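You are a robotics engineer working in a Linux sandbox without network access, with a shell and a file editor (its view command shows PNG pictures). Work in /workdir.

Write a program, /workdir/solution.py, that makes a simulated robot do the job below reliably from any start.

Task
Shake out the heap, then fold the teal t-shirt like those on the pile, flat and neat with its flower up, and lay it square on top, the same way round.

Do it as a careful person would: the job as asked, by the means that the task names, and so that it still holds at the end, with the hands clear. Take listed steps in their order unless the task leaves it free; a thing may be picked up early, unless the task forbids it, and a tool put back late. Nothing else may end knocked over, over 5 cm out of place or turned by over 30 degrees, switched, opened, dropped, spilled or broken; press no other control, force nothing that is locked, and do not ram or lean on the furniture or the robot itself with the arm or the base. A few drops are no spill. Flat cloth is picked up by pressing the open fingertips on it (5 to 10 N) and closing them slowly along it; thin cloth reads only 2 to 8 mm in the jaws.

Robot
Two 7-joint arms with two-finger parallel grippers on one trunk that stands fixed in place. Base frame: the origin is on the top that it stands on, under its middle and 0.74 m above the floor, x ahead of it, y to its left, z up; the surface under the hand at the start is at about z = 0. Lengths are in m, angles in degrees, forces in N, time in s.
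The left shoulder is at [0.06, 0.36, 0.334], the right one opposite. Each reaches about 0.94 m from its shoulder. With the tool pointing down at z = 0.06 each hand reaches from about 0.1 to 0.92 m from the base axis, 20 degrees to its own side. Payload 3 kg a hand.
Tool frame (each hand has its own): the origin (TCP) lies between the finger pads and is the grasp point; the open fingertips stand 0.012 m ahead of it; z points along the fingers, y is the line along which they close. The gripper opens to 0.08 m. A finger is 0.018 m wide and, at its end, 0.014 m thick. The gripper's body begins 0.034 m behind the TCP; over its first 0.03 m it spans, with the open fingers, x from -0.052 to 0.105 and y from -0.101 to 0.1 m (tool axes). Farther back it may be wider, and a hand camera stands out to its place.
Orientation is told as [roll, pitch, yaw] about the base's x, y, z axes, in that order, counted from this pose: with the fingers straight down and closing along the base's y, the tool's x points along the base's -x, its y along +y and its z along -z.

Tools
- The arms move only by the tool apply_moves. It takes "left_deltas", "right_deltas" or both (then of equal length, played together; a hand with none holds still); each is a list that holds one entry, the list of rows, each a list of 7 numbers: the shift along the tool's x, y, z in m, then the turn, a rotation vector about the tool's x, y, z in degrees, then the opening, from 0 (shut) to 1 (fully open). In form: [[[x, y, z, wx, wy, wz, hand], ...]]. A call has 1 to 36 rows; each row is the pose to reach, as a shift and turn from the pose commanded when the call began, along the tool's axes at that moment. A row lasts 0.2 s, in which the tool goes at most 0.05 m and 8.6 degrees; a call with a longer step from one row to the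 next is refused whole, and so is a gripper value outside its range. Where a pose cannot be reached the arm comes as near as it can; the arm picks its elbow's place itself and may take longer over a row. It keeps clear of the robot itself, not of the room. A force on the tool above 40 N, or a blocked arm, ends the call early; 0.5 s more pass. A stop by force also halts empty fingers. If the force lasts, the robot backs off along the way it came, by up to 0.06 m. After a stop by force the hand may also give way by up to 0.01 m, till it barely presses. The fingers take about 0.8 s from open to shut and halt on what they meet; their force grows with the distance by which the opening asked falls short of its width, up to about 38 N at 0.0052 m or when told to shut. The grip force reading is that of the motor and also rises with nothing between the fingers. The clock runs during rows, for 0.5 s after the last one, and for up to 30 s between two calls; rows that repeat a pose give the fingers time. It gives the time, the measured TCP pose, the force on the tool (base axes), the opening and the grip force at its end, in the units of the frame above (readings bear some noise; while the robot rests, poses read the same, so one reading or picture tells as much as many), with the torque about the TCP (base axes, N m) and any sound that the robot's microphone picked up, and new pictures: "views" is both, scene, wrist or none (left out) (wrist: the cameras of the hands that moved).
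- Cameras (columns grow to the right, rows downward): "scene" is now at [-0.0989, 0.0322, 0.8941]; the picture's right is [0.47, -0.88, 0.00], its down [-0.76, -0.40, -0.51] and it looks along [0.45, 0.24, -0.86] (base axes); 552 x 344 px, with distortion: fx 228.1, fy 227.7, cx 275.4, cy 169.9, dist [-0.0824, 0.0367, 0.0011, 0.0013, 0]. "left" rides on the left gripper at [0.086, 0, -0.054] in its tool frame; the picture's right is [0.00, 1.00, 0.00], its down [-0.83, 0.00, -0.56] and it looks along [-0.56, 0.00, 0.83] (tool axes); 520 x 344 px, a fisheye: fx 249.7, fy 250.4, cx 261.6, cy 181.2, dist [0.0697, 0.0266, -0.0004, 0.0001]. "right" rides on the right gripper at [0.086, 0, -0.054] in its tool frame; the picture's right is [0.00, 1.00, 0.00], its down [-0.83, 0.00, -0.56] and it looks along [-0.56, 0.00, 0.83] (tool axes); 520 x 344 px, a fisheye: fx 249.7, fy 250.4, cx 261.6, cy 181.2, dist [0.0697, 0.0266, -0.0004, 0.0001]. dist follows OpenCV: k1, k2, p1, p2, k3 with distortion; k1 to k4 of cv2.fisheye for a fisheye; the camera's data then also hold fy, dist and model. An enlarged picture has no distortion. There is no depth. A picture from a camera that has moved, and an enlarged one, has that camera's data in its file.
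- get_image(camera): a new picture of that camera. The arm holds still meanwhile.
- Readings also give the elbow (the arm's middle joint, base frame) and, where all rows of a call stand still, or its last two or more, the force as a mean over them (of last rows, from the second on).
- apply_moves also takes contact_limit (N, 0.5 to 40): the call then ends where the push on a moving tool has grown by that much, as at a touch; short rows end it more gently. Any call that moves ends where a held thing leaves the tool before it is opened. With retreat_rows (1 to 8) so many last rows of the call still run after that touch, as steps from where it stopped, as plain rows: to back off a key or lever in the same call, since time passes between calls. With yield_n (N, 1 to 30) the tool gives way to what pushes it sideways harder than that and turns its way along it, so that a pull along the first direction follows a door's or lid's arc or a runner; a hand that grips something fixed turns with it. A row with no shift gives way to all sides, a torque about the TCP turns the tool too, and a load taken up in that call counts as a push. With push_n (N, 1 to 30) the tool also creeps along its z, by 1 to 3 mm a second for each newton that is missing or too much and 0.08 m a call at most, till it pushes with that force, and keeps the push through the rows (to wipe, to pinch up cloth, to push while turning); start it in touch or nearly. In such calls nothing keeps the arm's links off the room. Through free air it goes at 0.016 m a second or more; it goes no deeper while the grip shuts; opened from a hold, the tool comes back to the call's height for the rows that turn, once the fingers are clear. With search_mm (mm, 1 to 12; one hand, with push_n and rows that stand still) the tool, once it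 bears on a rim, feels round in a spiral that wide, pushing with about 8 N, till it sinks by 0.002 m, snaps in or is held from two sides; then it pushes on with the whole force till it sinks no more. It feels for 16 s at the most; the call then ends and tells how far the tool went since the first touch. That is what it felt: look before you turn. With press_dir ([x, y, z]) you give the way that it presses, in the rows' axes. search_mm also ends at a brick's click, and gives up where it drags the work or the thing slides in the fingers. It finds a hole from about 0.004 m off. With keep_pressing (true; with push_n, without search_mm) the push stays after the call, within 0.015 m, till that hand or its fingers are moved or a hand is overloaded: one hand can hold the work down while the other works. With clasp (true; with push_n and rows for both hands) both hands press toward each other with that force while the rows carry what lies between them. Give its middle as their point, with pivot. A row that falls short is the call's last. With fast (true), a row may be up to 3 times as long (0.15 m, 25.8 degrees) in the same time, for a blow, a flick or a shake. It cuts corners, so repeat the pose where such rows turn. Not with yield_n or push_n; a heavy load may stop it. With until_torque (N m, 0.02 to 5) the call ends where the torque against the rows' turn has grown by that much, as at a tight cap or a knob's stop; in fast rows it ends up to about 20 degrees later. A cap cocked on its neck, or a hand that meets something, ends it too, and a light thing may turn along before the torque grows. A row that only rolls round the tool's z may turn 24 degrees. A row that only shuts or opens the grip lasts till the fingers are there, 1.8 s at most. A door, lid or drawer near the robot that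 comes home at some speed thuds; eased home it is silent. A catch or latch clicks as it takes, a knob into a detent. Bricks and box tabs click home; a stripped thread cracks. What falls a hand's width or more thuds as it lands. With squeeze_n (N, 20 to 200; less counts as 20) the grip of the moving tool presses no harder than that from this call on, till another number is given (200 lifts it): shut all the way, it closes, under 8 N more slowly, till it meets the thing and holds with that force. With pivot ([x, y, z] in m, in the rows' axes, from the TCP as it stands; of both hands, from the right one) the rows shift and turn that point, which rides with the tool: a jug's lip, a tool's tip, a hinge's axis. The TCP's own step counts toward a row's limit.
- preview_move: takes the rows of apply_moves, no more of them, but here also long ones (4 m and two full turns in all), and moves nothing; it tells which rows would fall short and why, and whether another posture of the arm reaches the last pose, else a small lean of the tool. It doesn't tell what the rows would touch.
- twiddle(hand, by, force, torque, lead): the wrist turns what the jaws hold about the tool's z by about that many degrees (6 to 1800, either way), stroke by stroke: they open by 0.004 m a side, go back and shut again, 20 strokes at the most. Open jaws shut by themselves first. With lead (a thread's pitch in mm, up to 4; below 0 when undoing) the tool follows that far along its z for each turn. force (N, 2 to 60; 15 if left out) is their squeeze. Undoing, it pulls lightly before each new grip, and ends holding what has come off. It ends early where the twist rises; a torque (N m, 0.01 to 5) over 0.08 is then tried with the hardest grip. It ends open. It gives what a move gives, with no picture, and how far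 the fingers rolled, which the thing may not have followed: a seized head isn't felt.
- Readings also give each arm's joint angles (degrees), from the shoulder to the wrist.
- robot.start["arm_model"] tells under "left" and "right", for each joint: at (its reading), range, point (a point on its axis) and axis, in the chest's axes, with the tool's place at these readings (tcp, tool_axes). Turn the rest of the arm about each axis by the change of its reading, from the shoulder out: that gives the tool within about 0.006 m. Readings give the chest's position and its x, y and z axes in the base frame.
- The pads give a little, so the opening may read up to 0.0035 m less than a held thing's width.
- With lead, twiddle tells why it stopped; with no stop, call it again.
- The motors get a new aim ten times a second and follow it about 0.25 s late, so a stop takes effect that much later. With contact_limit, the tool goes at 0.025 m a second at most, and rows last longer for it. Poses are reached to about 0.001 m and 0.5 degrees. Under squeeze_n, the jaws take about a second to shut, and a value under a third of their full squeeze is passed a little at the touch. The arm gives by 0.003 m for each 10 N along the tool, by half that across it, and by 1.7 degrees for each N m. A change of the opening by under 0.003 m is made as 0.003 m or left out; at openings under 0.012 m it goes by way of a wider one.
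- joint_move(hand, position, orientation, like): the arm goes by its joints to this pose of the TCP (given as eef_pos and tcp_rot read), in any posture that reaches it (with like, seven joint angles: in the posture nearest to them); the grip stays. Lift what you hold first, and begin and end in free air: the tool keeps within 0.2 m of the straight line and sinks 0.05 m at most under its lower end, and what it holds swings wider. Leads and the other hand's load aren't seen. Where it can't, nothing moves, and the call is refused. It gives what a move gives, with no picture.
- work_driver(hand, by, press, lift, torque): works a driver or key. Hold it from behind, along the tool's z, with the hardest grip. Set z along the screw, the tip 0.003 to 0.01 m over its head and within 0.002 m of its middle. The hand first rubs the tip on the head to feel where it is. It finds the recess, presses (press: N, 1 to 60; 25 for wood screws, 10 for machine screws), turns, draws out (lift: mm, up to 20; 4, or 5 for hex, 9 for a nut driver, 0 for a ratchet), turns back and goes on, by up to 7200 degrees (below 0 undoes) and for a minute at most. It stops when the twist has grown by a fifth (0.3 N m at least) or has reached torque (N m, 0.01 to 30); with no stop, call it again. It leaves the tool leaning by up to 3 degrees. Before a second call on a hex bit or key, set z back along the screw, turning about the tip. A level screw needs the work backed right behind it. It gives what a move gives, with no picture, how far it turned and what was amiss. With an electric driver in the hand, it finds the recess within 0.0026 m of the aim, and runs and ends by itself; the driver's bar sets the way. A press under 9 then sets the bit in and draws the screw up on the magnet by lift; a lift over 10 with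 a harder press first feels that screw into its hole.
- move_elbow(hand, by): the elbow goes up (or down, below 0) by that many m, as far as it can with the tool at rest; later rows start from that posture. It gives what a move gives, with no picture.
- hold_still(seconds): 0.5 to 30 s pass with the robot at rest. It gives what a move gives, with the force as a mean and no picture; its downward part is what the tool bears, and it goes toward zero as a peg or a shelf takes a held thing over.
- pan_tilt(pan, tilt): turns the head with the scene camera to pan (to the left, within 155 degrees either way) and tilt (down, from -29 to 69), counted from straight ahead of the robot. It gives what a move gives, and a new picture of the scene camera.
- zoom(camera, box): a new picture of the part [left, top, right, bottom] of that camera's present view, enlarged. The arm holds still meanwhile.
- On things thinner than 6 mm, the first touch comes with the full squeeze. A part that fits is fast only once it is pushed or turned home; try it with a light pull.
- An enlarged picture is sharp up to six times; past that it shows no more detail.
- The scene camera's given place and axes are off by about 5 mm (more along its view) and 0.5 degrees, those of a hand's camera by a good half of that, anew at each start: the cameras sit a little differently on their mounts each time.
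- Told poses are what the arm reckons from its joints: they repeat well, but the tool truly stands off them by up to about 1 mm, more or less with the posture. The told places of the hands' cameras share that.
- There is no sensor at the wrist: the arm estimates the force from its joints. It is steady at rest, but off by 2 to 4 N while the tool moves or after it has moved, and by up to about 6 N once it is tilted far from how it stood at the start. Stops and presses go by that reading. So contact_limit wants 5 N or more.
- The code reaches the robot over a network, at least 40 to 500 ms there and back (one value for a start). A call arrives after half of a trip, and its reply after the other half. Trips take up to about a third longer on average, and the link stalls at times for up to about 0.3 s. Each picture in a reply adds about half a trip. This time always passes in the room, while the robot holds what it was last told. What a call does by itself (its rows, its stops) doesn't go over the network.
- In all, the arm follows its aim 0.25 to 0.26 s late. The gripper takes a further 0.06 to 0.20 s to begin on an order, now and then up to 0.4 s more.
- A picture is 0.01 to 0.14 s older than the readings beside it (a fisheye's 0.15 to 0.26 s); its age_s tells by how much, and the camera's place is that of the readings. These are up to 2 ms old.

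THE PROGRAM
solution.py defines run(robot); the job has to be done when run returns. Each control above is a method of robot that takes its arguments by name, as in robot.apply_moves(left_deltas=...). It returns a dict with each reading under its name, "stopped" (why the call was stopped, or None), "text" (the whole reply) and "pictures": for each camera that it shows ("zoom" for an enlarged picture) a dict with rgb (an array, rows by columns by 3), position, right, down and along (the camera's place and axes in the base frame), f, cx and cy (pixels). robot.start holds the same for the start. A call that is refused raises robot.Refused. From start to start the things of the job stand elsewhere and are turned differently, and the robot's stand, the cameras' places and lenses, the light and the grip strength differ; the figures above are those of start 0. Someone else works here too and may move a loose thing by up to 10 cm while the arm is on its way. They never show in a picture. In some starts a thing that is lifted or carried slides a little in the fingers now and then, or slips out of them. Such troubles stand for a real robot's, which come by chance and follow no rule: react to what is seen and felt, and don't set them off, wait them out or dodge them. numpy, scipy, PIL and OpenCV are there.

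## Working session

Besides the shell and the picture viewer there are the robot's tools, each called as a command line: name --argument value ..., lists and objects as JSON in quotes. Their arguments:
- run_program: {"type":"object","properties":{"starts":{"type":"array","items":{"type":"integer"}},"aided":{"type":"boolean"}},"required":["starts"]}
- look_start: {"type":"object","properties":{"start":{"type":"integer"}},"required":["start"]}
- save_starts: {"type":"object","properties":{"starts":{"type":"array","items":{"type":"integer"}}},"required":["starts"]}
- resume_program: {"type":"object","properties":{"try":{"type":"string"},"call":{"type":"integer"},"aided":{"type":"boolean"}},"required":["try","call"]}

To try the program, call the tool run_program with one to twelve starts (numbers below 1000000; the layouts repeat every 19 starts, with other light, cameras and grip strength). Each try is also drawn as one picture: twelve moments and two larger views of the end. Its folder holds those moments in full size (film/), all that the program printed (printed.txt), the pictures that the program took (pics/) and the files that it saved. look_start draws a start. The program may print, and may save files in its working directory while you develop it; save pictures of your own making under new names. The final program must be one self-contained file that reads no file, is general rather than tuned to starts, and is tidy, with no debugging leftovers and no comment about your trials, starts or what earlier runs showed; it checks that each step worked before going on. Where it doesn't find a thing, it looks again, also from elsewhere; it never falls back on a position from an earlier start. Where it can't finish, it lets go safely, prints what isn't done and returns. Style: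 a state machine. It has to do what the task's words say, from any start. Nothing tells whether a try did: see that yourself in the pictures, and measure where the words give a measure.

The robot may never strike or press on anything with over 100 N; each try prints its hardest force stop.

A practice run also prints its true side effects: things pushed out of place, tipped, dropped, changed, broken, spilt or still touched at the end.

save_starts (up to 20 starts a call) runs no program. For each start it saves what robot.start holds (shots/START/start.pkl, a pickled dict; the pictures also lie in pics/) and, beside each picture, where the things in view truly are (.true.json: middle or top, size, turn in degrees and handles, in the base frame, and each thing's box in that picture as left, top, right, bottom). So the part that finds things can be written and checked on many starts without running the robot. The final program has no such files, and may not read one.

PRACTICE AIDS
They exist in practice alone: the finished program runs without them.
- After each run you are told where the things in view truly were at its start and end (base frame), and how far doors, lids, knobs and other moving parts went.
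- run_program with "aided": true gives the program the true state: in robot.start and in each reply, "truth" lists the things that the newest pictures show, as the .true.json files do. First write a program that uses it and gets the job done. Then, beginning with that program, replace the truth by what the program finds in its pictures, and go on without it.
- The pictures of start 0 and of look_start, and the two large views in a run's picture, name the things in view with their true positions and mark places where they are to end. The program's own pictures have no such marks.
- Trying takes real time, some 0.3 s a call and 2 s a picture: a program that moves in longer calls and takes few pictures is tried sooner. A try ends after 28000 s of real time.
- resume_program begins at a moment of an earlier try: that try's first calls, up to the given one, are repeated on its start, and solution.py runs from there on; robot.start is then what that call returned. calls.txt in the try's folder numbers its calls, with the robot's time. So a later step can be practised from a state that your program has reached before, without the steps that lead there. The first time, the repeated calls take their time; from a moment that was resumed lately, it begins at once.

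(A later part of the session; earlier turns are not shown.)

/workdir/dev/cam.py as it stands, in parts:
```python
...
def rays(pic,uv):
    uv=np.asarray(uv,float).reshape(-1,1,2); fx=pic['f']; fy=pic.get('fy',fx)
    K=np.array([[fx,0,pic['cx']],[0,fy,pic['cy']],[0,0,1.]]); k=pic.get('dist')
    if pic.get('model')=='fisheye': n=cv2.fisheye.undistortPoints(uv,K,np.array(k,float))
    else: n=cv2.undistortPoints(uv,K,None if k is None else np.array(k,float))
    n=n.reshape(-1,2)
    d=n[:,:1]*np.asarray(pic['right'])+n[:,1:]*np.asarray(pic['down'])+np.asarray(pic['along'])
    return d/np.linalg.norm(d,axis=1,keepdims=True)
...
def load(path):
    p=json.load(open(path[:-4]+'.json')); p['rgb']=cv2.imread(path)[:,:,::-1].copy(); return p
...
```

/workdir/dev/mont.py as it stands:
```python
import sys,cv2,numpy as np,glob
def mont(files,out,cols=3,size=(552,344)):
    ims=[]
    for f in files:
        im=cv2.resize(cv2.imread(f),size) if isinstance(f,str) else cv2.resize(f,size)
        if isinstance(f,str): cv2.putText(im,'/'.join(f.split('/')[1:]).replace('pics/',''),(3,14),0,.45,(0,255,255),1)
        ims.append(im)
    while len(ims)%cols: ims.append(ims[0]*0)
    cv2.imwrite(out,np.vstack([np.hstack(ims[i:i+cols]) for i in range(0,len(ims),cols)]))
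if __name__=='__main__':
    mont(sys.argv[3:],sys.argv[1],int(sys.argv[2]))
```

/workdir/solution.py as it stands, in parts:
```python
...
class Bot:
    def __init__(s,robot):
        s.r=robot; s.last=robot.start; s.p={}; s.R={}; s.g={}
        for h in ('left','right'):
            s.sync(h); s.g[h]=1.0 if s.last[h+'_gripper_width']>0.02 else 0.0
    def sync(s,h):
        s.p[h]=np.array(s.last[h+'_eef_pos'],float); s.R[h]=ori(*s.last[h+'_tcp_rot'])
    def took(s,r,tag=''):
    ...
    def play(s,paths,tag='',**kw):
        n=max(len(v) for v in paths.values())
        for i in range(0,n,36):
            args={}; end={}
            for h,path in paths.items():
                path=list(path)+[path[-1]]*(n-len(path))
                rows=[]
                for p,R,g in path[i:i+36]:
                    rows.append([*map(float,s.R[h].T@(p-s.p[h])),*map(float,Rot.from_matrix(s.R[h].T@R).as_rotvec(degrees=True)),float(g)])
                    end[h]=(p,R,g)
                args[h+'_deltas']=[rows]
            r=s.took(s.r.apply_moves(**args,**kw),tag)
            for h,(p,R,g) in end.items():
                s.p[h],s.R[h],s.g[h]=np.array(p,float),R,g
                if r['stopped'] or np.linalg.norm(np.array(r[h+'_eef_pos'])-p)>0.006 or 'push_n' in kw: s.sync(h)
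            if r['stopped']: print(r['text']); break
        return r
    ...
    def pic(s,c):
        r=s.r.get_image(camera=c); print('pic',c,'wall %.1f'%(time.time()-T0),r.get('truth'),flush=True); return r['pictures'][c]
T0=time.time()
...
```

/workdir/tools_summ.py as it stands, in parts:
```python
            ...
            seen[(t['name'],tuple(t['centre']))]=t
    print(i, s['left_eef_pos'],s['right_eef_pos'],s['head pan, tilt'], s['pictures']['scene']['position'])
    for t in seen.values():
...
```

View /workdir/pics/m.png

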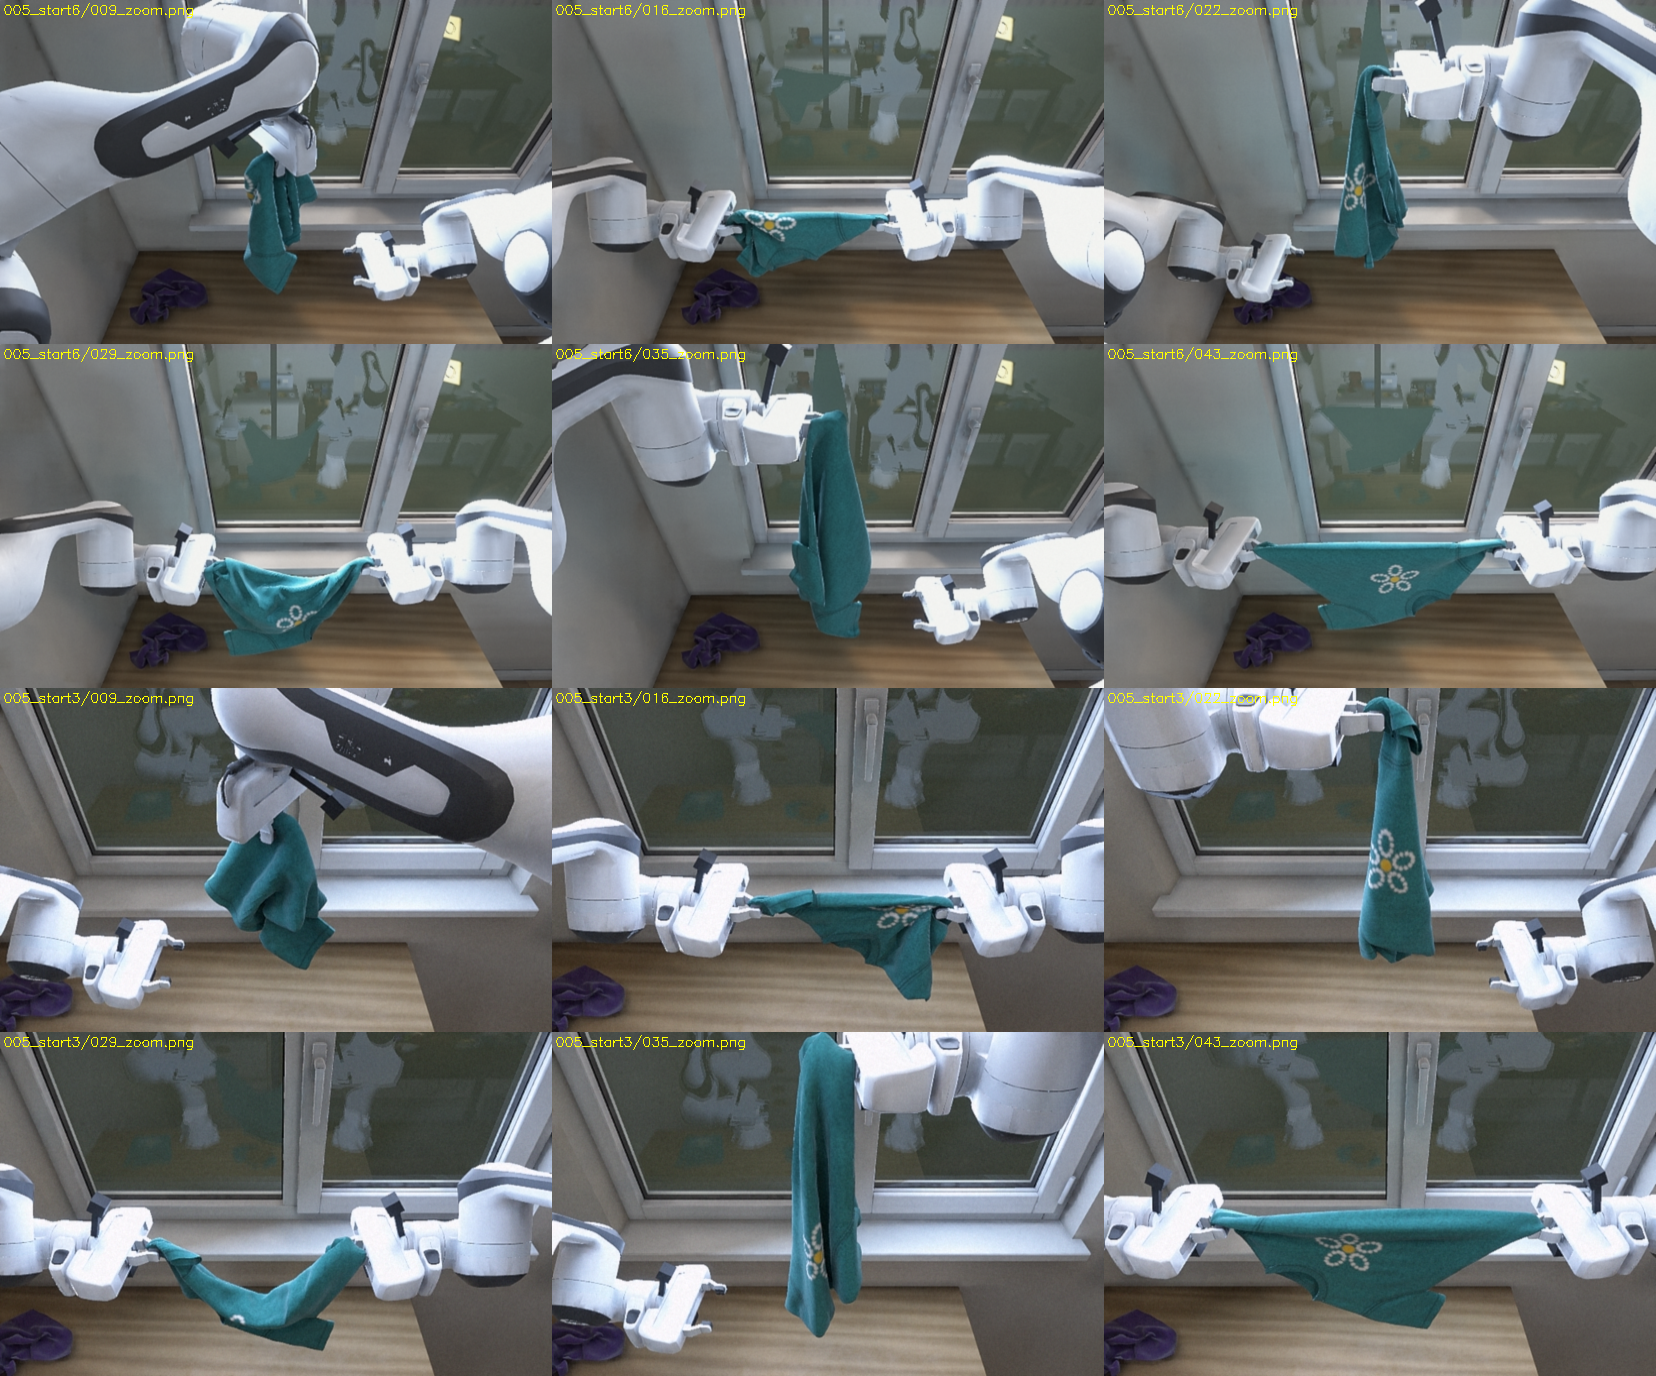

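View /workdir/pics/t.png

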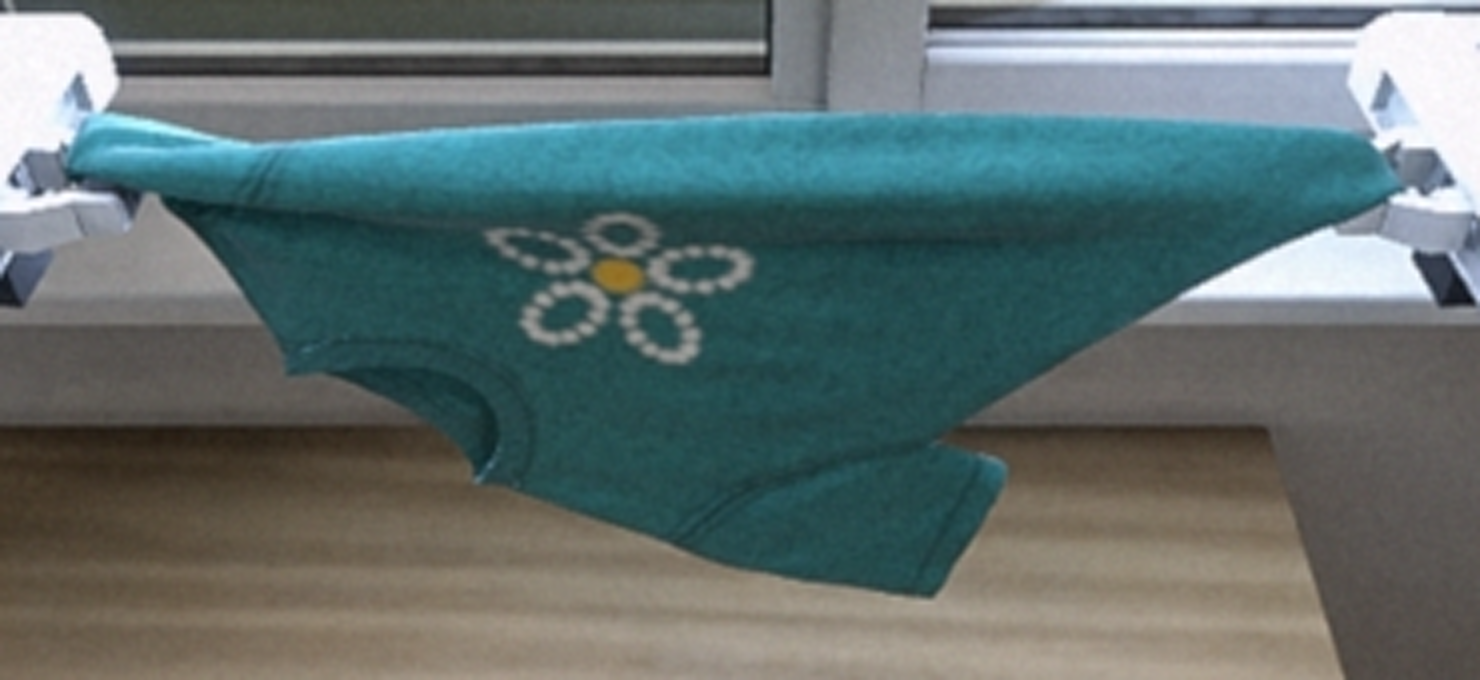

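```bash
cd /workdir; python3 dev/mont.py pics/m.png 3 runs/005_start6/pics/0{10,11,12,23,24,25,36,37,38}_[lr]*.png $(ls runs/005_start0/pics/0[23]*_[lr]*.png | tail -3)
```

```text
(no output)
```

View /workdir/pics/m.png

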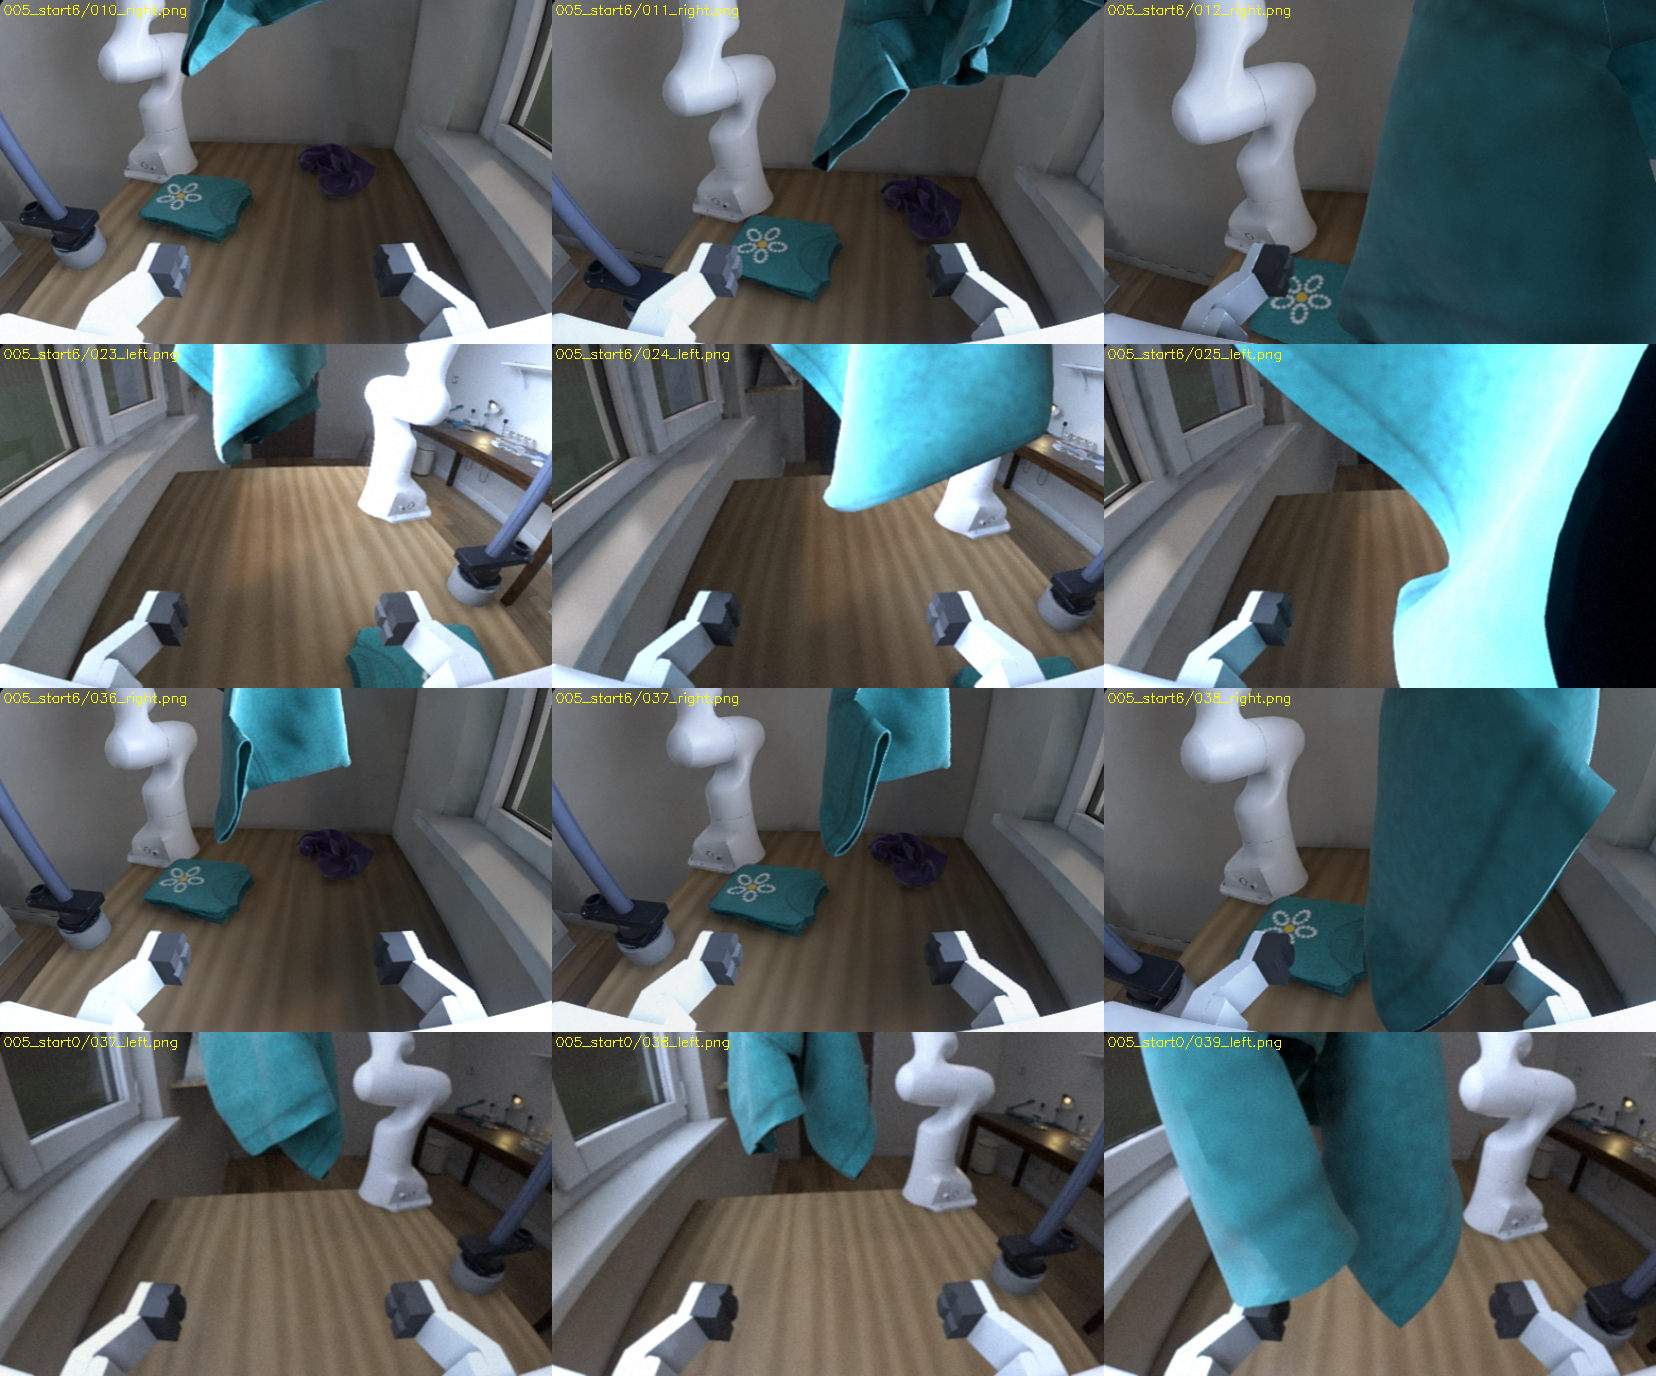

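```bash
cd /workdir; cat > dev/t_mask.py <<'E'
import sys,glob; sys.path.insert(0,'dev')
import numpy as np,cv2
from mont import mont
def teal(rgb):
    r,g,b=cv2.split(cv2.GaussianBlur(rgb.astype(np.float32),(0,0),0.8))
    lit=(np.minimum(g,b)>235)&(r<np.minimum(g,b)-25)
    m=(r<0.72*g-2)&(r<0.78*b-2)&(b<1.5*g)&(g<1.5*b)|lit
    return cv2.morphologyEx(m.astype(np.uint8),cv2.MORPH_OPEN,np.ones((2,2),np.uint8))
fs=['runs/005_start6/pics/%s.png'%n for n in ['011_right','024_left','025_left','022_zoom','035_zoom']]+['runs/005_start3/pics/022_zoom.png']+['shots/%d/pics/000_scene.png'%i for i in (4,9,10,16)]+['shots/%d/pics/000_left.png'%i for i in (0,4)]
out=[]
for f in fs:
    im=cv2.imread(f); m=teal(im[:,:,::-1]); c,_=cv2.findContours(m,cv2.RETR_LIST,cv2.CHAIN_APPROX_NONE); cv2.drawContours(im,c,-1,(0,0,255),1); out.append(im)
    v=im[cv2.erode(m,np.ones((5,5)))>0].astype(float)
    if len(v): print(f,np.percentile(v[:,2]/v[:,1],[5,50,95]).round(2),np.percentile(v[:,0]/v[:,1],[5,50,95]).round(2))
mont(out,'pics/m.png',3)
E
python3 dev/t_mask.py
python3 - <<'E'
import sys; sys.path.insert(0,'/workdir/dev')
from cam import *
def tri(obs):
    A=np.zeros((3,3));b=np.zeros(3)
    for f,uv in obs:
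        p=load(f); d=rays(p,[uv])[0]; M=np.eye(3)-np.outer(d,d); A+=M; b+=M@np.array(p['position'])
    return np.linalg.solve(A,b)
# sill left end, front top corner
print(tri([('/workdir/runs/003_start6/pics/002_scene.png',(207,96)),('/workdir/runs/005_start6/pics/010_right.png',(417*520/552,127))]))
E
```

```text
runs/005_start6/pics/011_right.png [0.13 0.39 0.55] [nan nan nan]
runs/005_start6/pics/024_left.png [0.4  0.42 0.74] [nan nan nan]
runs/005_start6/pics/025_left.png [0.37 0.64 0.85] [nan nan nan]
runs/005_start6/pics/022_zoom.png [0.38 0.45 0.6 ] [1.05 1.08 1.13]
runs/005_start6/pics/035_zoom.png [0.39 0.44 0.55] [1.05 1.08 1.12]
runs/005_start3/pics/022_zoom.png [0.4  0.46 0.54] [1.01 1.06 1.18]
shots/4/pics/000_scene.png [0.4  0.47 0.62] [0.93 1.03 1.06]
shots/9/pics/000_scene.png [0.4  0.45 0.51] [1.03 1.05 1.13]
shots/10/pics/000_scene.png [0.38 0.45 0.57] [0.92 0.98 1.07]
shots/16/pics/000_scene.png [0.4  0.43 0.51] [1.04 1.07 1.08]
shots/0/pics/000_left.png [0.36 0.44 0.56] [nan nan nan]
shots/4/pics/000_left.png [nan nan nan] [nan nan nan]
[0.69074429 0.29860232 0.18687531]/workdir/dev/t_mask.py:14: RuntimeWarning: divide by zero encountered in divide
  if len(v): print(f,np.percentile(v[:,2]/v[:,1],[5,50,95]).round(2),np.percentile(v[:,0]/v[:,1],[5,50,95]).round(2))
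/workdir/dev/t_mask.py:14: RuntimeWarning: invalid value encountered in divide
  if len(v): print(f,np.percentile(v[:,2]/v[:,1],[5,50,95]).round(2),np.percentile(v[:,0]/v[:,1],[5,50,95]).round(2))
numpy/lib/_function_base_impl.py:4671: RuntimeWarning: invalid value encountered in subtract
  diff_b_a = subtract(b, a)
```

View /workdir/pics/m.png

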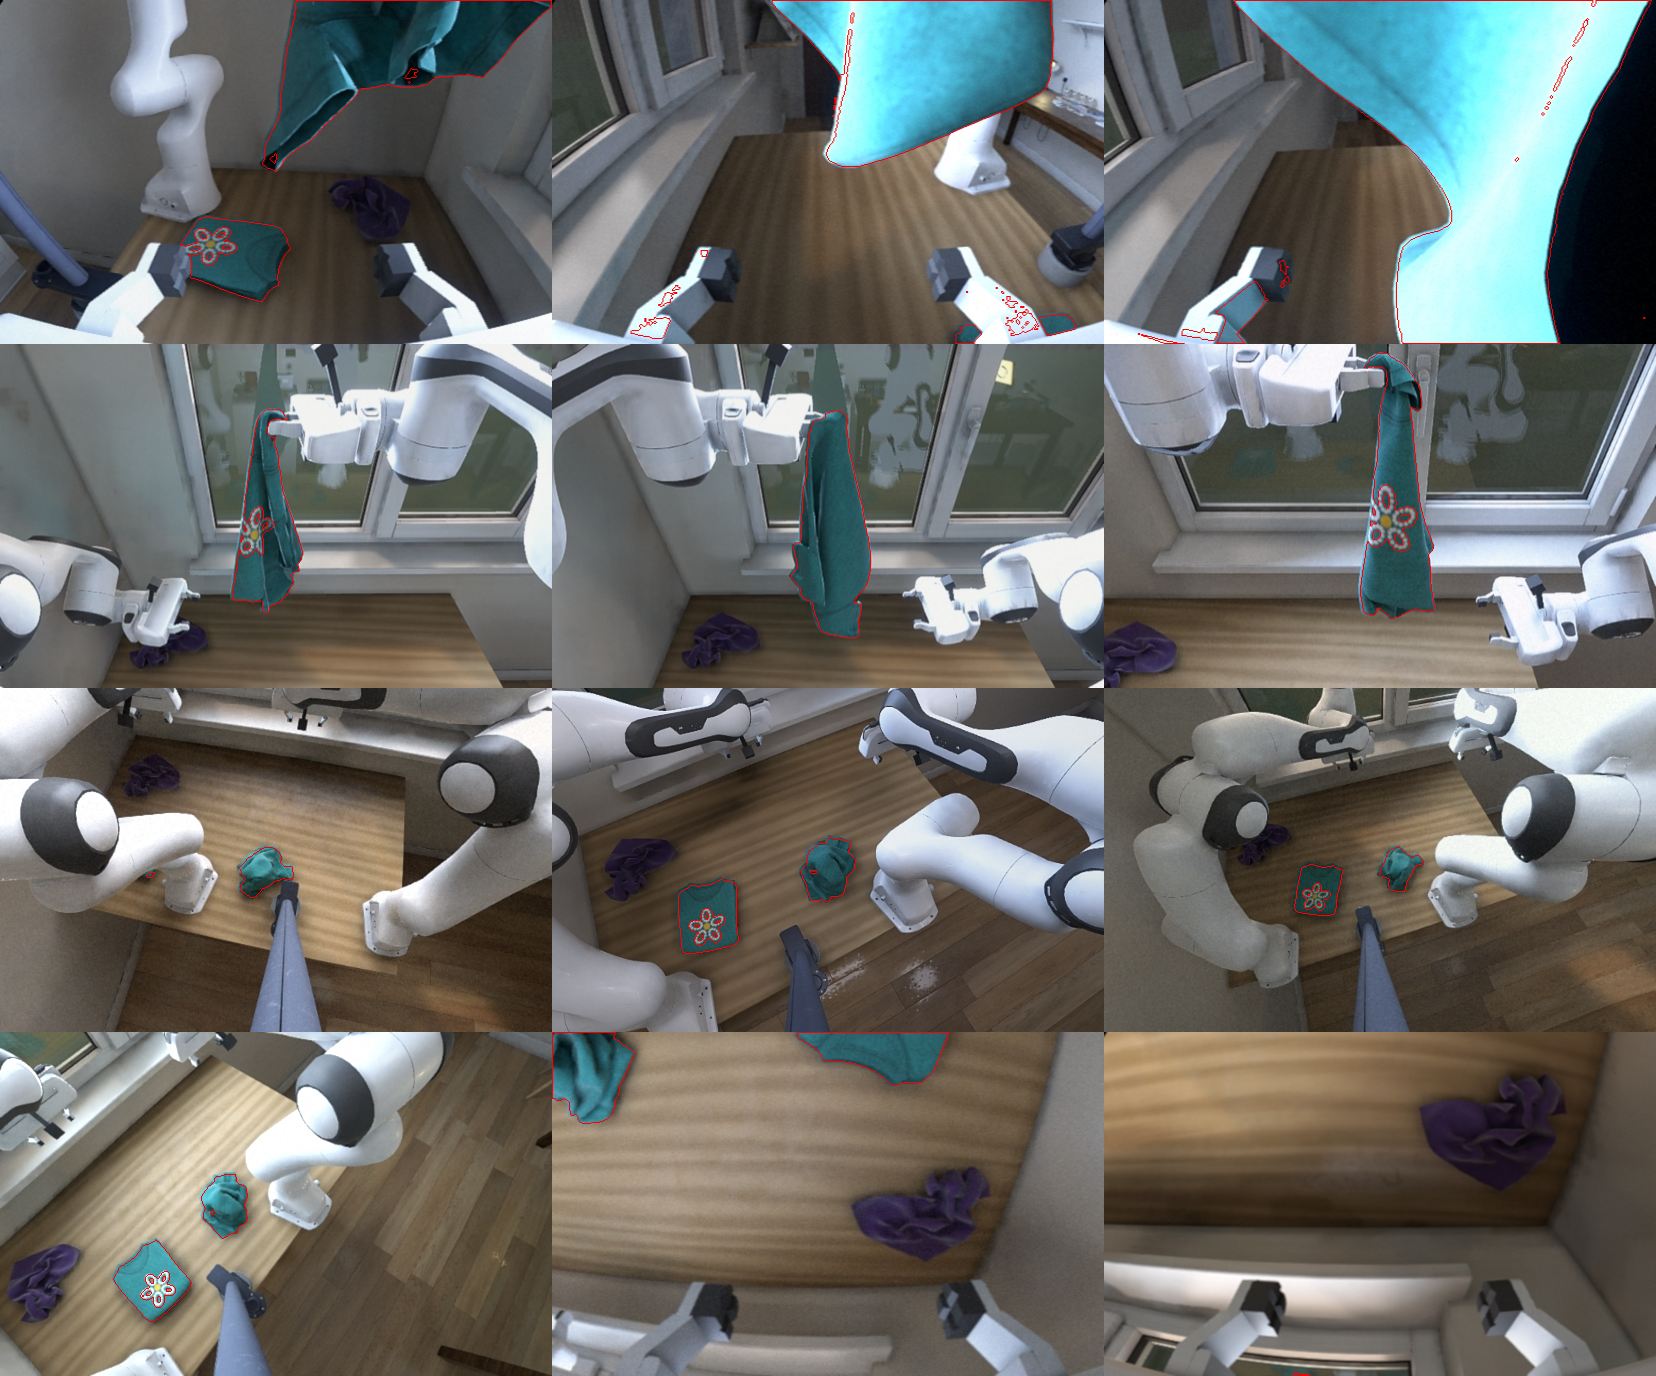

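```bash
cd /workdir; cat > dev/core.py <<'E'
import math

import cv2
import numpy as np
from scipy.spatial.transform import Rotation

HANDS = ("left", "right")
SIDE = {"left": 1.0, "right": -1.0}
OTHER = {"left": "right", "right": "left"}
UP = np.array([0.0, 0.0, 1.0])
TOOL_DOWN = np.diag([-1.0, 1.0, -1.0])
JAW = 0.08
TIP = 0.012


def unit(v):
    v = np.asarray(v, float)
    return v / (np.linalg.norm(v) + 1e-12)


def heading(deg):
    return np.array([math.cos(math.radians(deg)), math.sin(math.radians(deg))])


def angle_of(v):
    return math.degrees(math.atan2(v[1], v[0]))


def wrap(deg):
    return (deg + 180.0) % 360.0 - 180.0


def at(xy, z):
    return np.array([xy[0], xy[1], z], float)


def turn(axis, deg):
    return Rotation.from_rotvec(unit(axis) * math.radians(deg)).as_matrix()


def down(yaw=0.0):
    return turn(UP, yaw) @ TOOL_DOWN


def level(azimuth, rise=0.0):
    z = at(heading(azimuth) * math.cos(math.radians(rise)), math.sin(math.radians(rise)))
    y = unit(np.cross(z, UP))
    return np.column_stack([np.cross(y, z), y, z])


def project(pic, points):
    d = np.asarray(points, float) - pic["position"]
    x, y, z = d @ pic["right"], d @ pic["down"], d @ pic["along"]
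    k = pic.get("dist")
    if pic.get("model") == "fisheye":
        r = np.hypot(x, y) + 1e-12
        a = np.arctan2(r, z)
        a2 = np.minimum(a * a, 3.0)
        s = a * (1 + a2 * (k[0] + a2 * (k[1] + a2 * (k[2] + a2 * k[3])))) / r
        u, v = x * s, y * s
    else:
        z = np.maximum(z, 1e-3)
        u, v = x / z, y / z
        if k is not None:
            r2 = np.minimum(u * u + v * v, 2.5)
            s = 1 + r2 * (k[0] + r2 * (k[1] + r2 * k[4]))
            u, v = (u * s + 2 * k[2] * u * v + k[3] * (r2 + 2 * u * u),
                    v * s + k[2] * (r2 + 2 * v * v) + 2 * k[3] * u * v)
    return np.stack([pic["f"] * u + pic["cx"], pic.get("fy", pic["f"]) * v + pic["cy"]], -1)


def rays(pic, pixels):
    pixels = np.asarray(pixels, float).reshape(-1, 1, 2)
    lens = np.array([[pic["f"], 0, pic["cx"]], [0, pic.get("fy", pic["f"]), pic["cy"]], [0, 0, 1.0]])
    k = None if pic.get("dist") is None else np.asarray(pic["dist"], float)
    undo = cv2.fisheye.undistortPoints if pic.get("model") == "fisheye" else cv2.undistortPoints
    n = undo(pixels, lens, k).reshape(-1, 2)
    d = n[:, :1] * pic["right"] + n[:, 1:] * pic["down"] + pic["along"]
    return d / np.linalg.norm(d, axis=1, keepdims=True)


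def on_plane(pic, pixels, point, normal=UP):
    d = rays(pic, pixels)
    return pic["position"] + d * (((point - pic["position"]) @ normal) / (d @ normal))[:, None]


def crossing(origins, directions):
    across = [np.eye(3) - np.outer(d, d) for d in directions]
    p = np.linalg.solve(sum(across) + 1e-9 * np.eye(3), sum(a @ o for a, o in zip(across, origins)))
    return p, max(np.linalg.norm(a @ (p - o)) for a, o in zip(across, origins))


def sample(image, pixels):
    u, v = np.rint(pixels[..., 0]).astype(int), np.rint(pixels[..., 1]).astype(int)
    inside = (u >= 0) & (v >= 0) & (u < image.shape[1]) & (v < image.shape[0])
    return np.where(inside, image[v.clip(0, image.shape[0] - 1), u.clip(0, image.shape[1] - 1)], 0)


def disc(radius):
    return cv2.getStructuringElement(cv2.MORPH_ELLIPSE, (2 * radius + 1,) * 2)


def teal(rgb):
    r, g, b = cv2.split(cv2.GaussianBlur(rgb.astype(np.float32), (0, 0), 0.8))
    cyan = np.minimum(g, b)
    mask = (r < 0.72 * g - 2) & (r < 0.78 * b - 2) & (b < 1.5 * g) & (g < 1.5 * b)
    mask |= (cyan > 240) & (r < cyan - 30)
    return cv2.morphologyEx(mask.astype(np.uint8), cv2.MORPH_OPEN, np.ones((2, 2), np.uint8))


def outlines(mask, close=2):
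    mask = cv2.morphologyEx(mask, cv2.MORPH_CLOSE, disc(close))
    found, _ = cv2.findContours(mask, cv2.RETR_EXTERNAL, cv2.CHAIN_APPROX_NONE)
    return sorted((c[:, 0] for c in found), key=lambda c: -cv2.contourArea(c))


def filled(outline, shape):
    return cv2.fillPoly(np.zeros(shape[:2], np.uint8), [outline], 1)


def hanging_outline(pic, grip):
    """The outline of the teal patch that lies most along the plumb line under the grip."""
    plumb = project(pic, grip - np.linspace(0.03, 0.4, 38)[:, None] * UP)
    best, most = None, 0
    for c in outlines(teal(pic["rgb"]))[:4]:
        if cv2.contourArea(c) > 400:
            score = sample(cv2.dilate(filled(c, pic["rgb"].shape), disc(12)), plumb).sum()
            if score > most:
                best, most = c, score
    return best


def low_tips(pic, outline, grip):
    """Rays to the downward tips of a hanging outline, the lowest first."""
    z = on_plane(pic, outline, grip, unit((grip - pic["position"]) * [1, 1, 0]))[:, 2]
    around = np.min([np.roll(z, k) for k in range(-18, 19)], axis=0)
    tips = [i for i in np.argsort(z) if z[i] <= around[i] and z[i] < z.min() + 0.06]
    return [rays(pic, outline[(np.abs(outline - outline[i]).max(1) < 12) & (z < z[i] + 0.002)].mean(0))[0]
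            for i in tips[:4]]


def lowest_tip(views, grip):
    """The lowest tip of the cloth hanging from the grip, and the middle of the cloth just over it."""
    edges = [hanging_outline(p, grip) for p in views]
    if any(e is None for e in edges):
        return None
    a, b = views[-2:]
    masks = [filled(e, p["rgb"].shape) for e, p in zip(edges, views)]
    loose = cv2.dilate(masks[0], disc(10))
    best = None
    for i, da in enumerate(low_tips(a, edges[-2], grip)):
        for j, db in enumerate(low_tips(b, edges[-1], grip)):
            p, gap = crossing([a["position"], b["position"]], [da, db])
            off = np.linalg.norm((p - grip)[:2])
            cost = p[2] + 4 * gap + 0.004 * (i + j) + max(0, off - 0.1) + 0.03 * (1 - sample(loose, project(views[0], p)))
            if gap < 0.012 and off < 0.16 and (best is None or cost < best[0]):
                best = cost, p
    if best is None:
        return None
    tip = middle = best[1]
    grid = np.mgrid[-0.03:0.0301:0.002, -0.03:0.0301:0.002].reshape(2, -1).T
    grid = grid[np.hypot(*grid.T) < 0.03]
    for rise in (0.008, 0.015, 0.022):
        cut = np.column_stack([middle[:2] + grid * (0.4 + 25 * rise), np.full(len(grid), tip[2] + rise)])
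        inside = (sample(masks[-2], project(a, cut)) > 0) & (sample(masks[-1], project(b, cut)) > 0)
        middle = cut[inside].mean(0) if inside.any() else at(middle, tip[2] + rise)
    return tip, middle


class Rig:
    """The two arms: tracks the commanded poses and turns poses in the base frame into rows."""

    def __init__(self, robot):
        self.robot = robot
        self.now = robot.start
        self.pose = {h: self.measured(h) for h in HANDS}
        self.grip = {h: 1.0 if self.width(h) > 0.015 else 0.0 for h in HANDS}

    def measured(self, hand):
        turned = Rotation.from_euler("xyz", self.now[hand + "_tcp_rot"], degrees=True).as_matrix()
        return np.array(self.now[hand + "_eef_pos"], float), turned @ TOOL_DOWN

    def place(self, hand):
        return self.pose[hand][0].copy()

    def axes(self, hand):
        return self.pose[hand][1]

    def width(self, hand):
        return self.now[hand + "_gripper_width"]

    def holds(self, hand):
        return self.grip[hand] == 0.0 and self.width(hand) > 0.0008

    def call(self, tool, **options):
        reply = getattr(self.robot, tool)(**options)
        if "left_eef_pos" in reply:
            self.now = reply
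        return reply

    def picture(self, camera):
        return self.call("get_image", camera=camera)["pictures"][camera]

    def zoom(self, box):
        return self.call("zoom", camera="scene", box=[int(v) for v in box])["pictures"]["zoom"]

    def play(self, paths, **options):
        """Runs lists of (place, axes, opening), one entry a row; False if the arms were stopped."""
        count = max(len(p) for p in paths.values())
        for first in range(0, count, 36):
            rows, ends = {}, {}
            for hand, path in paths.items():
                part = (list(path) + [path[-1]] * (count - len(path)))[first:first + 36]
                p0, r0 = self.pose[hand]
                rows[hand + "_deltas"] = [[
                    [*map(float, r0.T @ (p - p0)),
                     *map(float, Rotation.from_matrix(r0.T @ r).as_rotvec(degrees=True)), float(g)]
                    for p, r, g in part]]
                ends[hand] = part[-1]
            self.call("apply_moves", **rows, **options)
            for hand, (p, r, g) in ends.items():
                short = np.linalg.norm(self.measured(hand)[0] - p) > 0.008
                unsure = self.now["stopped"] or short or "push_n" in options
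                self.pose[hand], self.grip[hand] = self.measured(hand) if unsure else (p, r), g
            if self.now["stopped"]:
                return False
        return True

    def plan(self, ways, speed=0.3, ease=2, start=None):
        """Rows for hands that pass their lists of (place, axes, opening) in step; None keeps a value."""
        knots = {}
        for hand, way in ways.items():
            knots[hand] = [start[hand][-1] if start and hand in start else (*self.pose[hand], self.grip[hand])]
            for point in way if isinstance(way, list) else [way]:
                point = (*point, None, None)[:3]
                knots[hand].append(tuple(o if n is None else n for o, n in zip(knots[hand][-1], point)))
        count = max(len(k) for k in knots.values())
        spins, times = {}, np.zeros(count)
        for hand, k in knots.items():
            k += [k[-1]] * (count - len(k))
            spins[hand] = [Rotation.from_matrix(a[1].T @ b[1]).as_rotvec() for a, b in zip(k, k[1:])]
            for i, spin in enumerate(spins[hand]):
                times[i + 1] = max(times[i + 1], 0.2, np.linalg.norm(np.subtract(k[i + 1][0], k[i][0])) / (0.2 * speed),
                                   np.linalg.norm(spin) / (0.2 * max(0.72, 2.9 * speed)))
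        times = np.cumsum(times)
        steps = math.ceil(times[-1])
        progress = np.cumsum(np.convolve(np.full(steps, times[-1] / steps), np.full(ease, 1 / ease)))
        paths = {}
        for hand, k in knots.items():
            paths[hand] = list(start[hand]) if start and hand in start else []
            for t in progress:
                i = min(int(np.searchsorted(times, t, "right")) - 1, count - 2)
                s = min(1.0, (t - times[i]) / (times[i + 1] - times[i]))
                paths[hand].append((np.add(k[i][0], s * np.subtract(k[i + 1][0], k[i][0])),
                                    k[i][1] @ Rotation.from_rotvec(s * spins[hand][i]).as_matrix(), k[i + 1][2]))
        return paths

    def move(self, ways, speed=0.245, ease=2, rest=0, **options):
        paths = {h: p + [p[-1]] * rest for h, p in self.plan(ways, speed, ease).items()}
        if speed > 0.246:
            options["fast"] = True
        return self.play(paths, **options)
E
cat > dev/hook.py <<'E'


import time as _time, json as _json
_T0 = _time.time()
_call = Rig.call
TRUTH = {}
def _traced(self, tool, **o):
    r = _call(self, tool, **o)
    self.n = getattr(self, 'n', 0) + 1
    for t in r.get('truth') or []:
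        TRUTH[t['name']] = t
    if 'left_eef_pos' in r:
        f = lambda v: ' '.join('%.3f' % x for x in v)
        g = lambda v: ' '.join('%.0f' % x for x in v)
        notes = [l for l in r['text'].split('\n') if any(w in l for w in ('leant', 'stopped', 'short', 'sound', 'thud', 'could not', 'near as', 'reach'))]
        print('#%d %s t=%.1f w=%.0f' % (self.n, tool[:5], r['t'], _time.time() - _T0),
              *['| %s %s F %s w %.4f q %s' % (h[0], f(r[h + '_eef_pos']), ' '.join('%.1f' % x for x in r[h + '_contact_force']), r[h + '_gripper_width'], g(r[h + '_joint angles'])) for h in HANDS if tool != 'apply_moves' or h + '_deltas' in o], *notes, flush=True)
    t = [t for t in r.get('truth') or [] if t['name'] == 'teal t-shirt']
    if t and r.get('pictures'):
        print('#%d TRUE' % self.n, _json.dumps({k: t[0].get(k) for k in ('own_corners', 'neck', 'top_z', 'lies_open')}), flush=True)
    return r
Rig.call = _traced
E
cat > dev/e4.py <<'E'


def regrasp(g, A, B, axis):
    """A holds on the axis; B takes the lowest tip."""
    R = level(-105 * SIDE[B], 15); z = R[:, 2]
    for attempt in range(3):
        grip = g.place(A)
        sc = g.zoom([76, 0, 476, 280])
        o = hanging_outline(sc, grip)
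        zt = np.clip(on_plane(sc, o, grip, np.array([1., 0, 0]))[:, 2].min(), 0.2, grip[2] - 0.15)
        base = at(grip, zt) - 0.19 * z * [1, 1, 0] - 0.05 * UP
        g.move({B: (base + [0.05, 0, 0], R, 1.0)}, speed=0.4, views='wrist'); a = g.now['pictures'][B]
        g.move({B: (base - [0.05, 0, 0], R, 1.0)}, speed=0.4, views='wrist'); b = g.now['pictures'][B]
        sc = g.zoom([76, 0, 476, 280])
        res = lowest_tip([sc, a, b], grip)
        q = np.array(TRUTH['teal t-shirt']['own_corners'])
        print('TIP', zt, res, 'true', int(np.argmin(q[:, 2])), q[np.argmin(q[:, 2])])
        if res is None: continue
        tip, mid = res
        p = mid + 0.003 * z
        g.move({B: [(p - 0.09 * z,), (p,)]}, speed=0.2, ease=1)
        g.move({B: (None, None, 0.0)}, ease=1)
        if g.holds(B): return grip[2] - mid[2]
        print('MISS')
        g.move({B: (p - 0.15 * z, None, 1.0)})
    raise RuntimeError('no grasp')

def pinch(g, spots, variant, opening=0.04):
    """spots: hand -> (xy, R); hands are above already"""
    hs = list(spots)
    o = opening / JAW
    g.move({h: [(at(xy, 0.04), R, o), (at(xy, 0.017), R, o)] for h, (xy, R) in spots.items()}, speed=0.2)
    if variant == 0:
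        paths = {h: [(at(xy, 0.0125), R, o), (at(xy, 0.0105), R, o)] + [(at(xy + [0.0002 * (k % 2), 0], 0.0105), R, max(0, o * (1 - k / 5))) for k in range(0, 8)] for h, (xy, R) in spots.items()}
        g.play(paths)
    else:
        paths = {h: [(at(xy, 0.015), R, o)] * 3 + [(at(xy + [0.0002 * (k % 2), 0], 0.015), R, max(0, o * (1 - k / 5))) for k in range(0, 8)] for h, (xy, R) in spots.items()}
        g.play(paths, push_n=7)
    print('PINCH', variant, [(h, g.width(h)) for h in hs])

def run(robot):
    g = Rig(robot)
    var = int(round(robot.start['left_eef_pos'][2] * 1e4)) % 2
    c = np.array([t for t in robot.start['truth'] if t['name'] == 'teal t-shirt'][0]['centre'])
    A, B = ('left', 'right') if c[1] < 0 else ('right', 'left')
    yc = -0.12 if c[1] < 0 else 0.0
    xf = 0.745 if c[0] > 0.15 else 0.645
    ax = np.array([xf - 0.30 + (0.03 if xf < 0.7 else 0), yc * 0.5])
    H = {h: level(-105 * SIDE[h], 15) for h in HANDS}
    g.move({A: (at(c[:2] + [0.03, 0.03 * SIDE[A]], 0.22), down(-60 * SIDE[A])), B: ([ax[0], 0.22 * SIDE[B] + ax[1], 0.4], down(-80 * SIDE[B]))}, speed=0.4)
    g.call('pan_tilt', pan=0, tilt=50)
    g.move({B: ([ax[0] + 0.06, 0.24 * SIDE[B] + ax[1], 0.35], H[B])}, speed=0.4)
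    g.move({A: (at(c[:2] + [0.015, 0], 0.055),)})
    g.move({A: (None, None, 0.0)}, ease=1)
    g.move({A: [(at(c[:2] + [0.05, 0], 0.3),), (at(ax, 0.62),)]}, speed=0.35, ease=5)
    L = regrasp(g, A, B, ax)
    g.move({A: [(at(ax + [0, 0.13 * SIDE[A]], 0.55), level(-95 * SIDE[A], -50)), (at(ax + [0, 0.12 * SIDE[A]], 0.6), level(-100 * SIDE[A], -10))], B: [(at(ax + [0, 0.07 * SIDE[B]], 0.5), level(-100 * SIDE[B], 0)), (at(ax, 0.75), level(-100 * SIDE[B], -20))]}, speed=0.35, ease=3)
    g.move({A: (None, None, 1.0)}, ease=1)
    g.move({A: [(at(ax + [0.04, 0.22 * SIDE[A]], 0.55),), (at(ax + [0.1, 0.2 * SIDE[A]], 0.28), H[A])]}, speed=0.35, rest=3)
    A, B = B, A
    L = regrasp(g, A, B, ax)
    span = L + 0.03
    print('L', L)
    xd = xf - 0.17
    g.move({h: (at([xd - 0.22, yc + SIDE[h] * span / 2], 0.36), level(-100 * SIDE[h], -35)) for h in HANDS}, speed=0.3, ease=3, rest=2)
    g.zoom([76, 20, 476, 300])
    g.move({h: [(at([xd - 0.24, yc + SIDE[h] * span / 2], 0.24),), (at([xd - 0.11, yc + SIDE[h] * span / 2], 0.09), level(-92 * SIDE[h], -55)), (at([xd, yc + SIDE[h] * span / 2], 0.03), level(-90 * SIDE[h], -70))] for h in HANDS}, speed=0.2, ease=2)
    g.zoom([76, 20, 476, 300])
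    q = np.array(TRUTH['teal t-shirt']['own_corners'])
    held = {h: int(np.argmin(np.linalg.norm(q - g.place(h), axis=1))) for h in HANDS}
    print('HELD', held, [np.linalg.norm(q[held[h]] - g.place(h)) for h in HANDS])
    if (held['left'] >= 2) + (held['right'] >= 2) != 1: return
    K = 'left' if held['left'] >= 2 else 'right'; M = OTHER[K]
    s2 = q[5 - held[K]][:2]
    g.move({M: (None, None, 0.6)}, ease=1)
    inward = unit(np.array(TRUTH['teal t-shirt']['centre'][:2]) - s2)
    xy = s2 + 0.025 * inward
    R = turn([-(xy[1] - 0.36 * SIDE[M]), xy[0] - 0.06, 0], 12) @ down(-80 * SIDE[M])
    g.move({M: [(g.place(M) + 0.08 * UP,), (at(xy + [0.03, 0], 0.1), R)]})
    pinch(g, {M: (xy, R)}, var)
    g.move({M: [(at(xy + [0.05, 0], 0.15),), (at([xf - 0.4, yc + SIDE[M] * 0.2], 0.48), level(-90 * SIDE[M], -60))], K: [(g.place(K) + [-0.05, -0.05 * SIDE[K], 0.13],), (at([xf - 0.4, yc + SIDE[K] * 0.2], 0.48), level(-90 * SIDE[K], -60))]}, speed=0.3, ease=3, rest=3)
    g.zoom([76, 0, 476, 280])
    if not g.holds(M): return
    g.move({h: [(at([xf - 0.46, yc + SIDE[h] * 0.205], 0.33),), (at([xf - 0.35, yc + SIDE[h] * 0.205], 0.15),), (at([xf - 0.25, yc + SIDE[h] * 0.205], 0.06),), (at([xf - 0.18, yc + SIDE[h] * 0.205], 0.025), level(-90 * SIDE[h], -75))] for h in HANDS}, speed=0.2)
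    g.zoom([76, 20, 476, 300])
    g.move({h: (None, None, 0.6) for h in HANDS}, ease=1)
    g.move({h: [(g.place(h) + 0.08 * UP,), (at([xf - 0.25, min(0.2, yc + SIDE[h] * 0.36)], 0.4),)] for h in HANDS}, speed=0.35)
    g.zoom([146, 70, 426, 260])
E
cat dev/core.py dev/hook.py dev/e4.py > solution.py; python3 -c "import solution"
```

```text
(no output)
```

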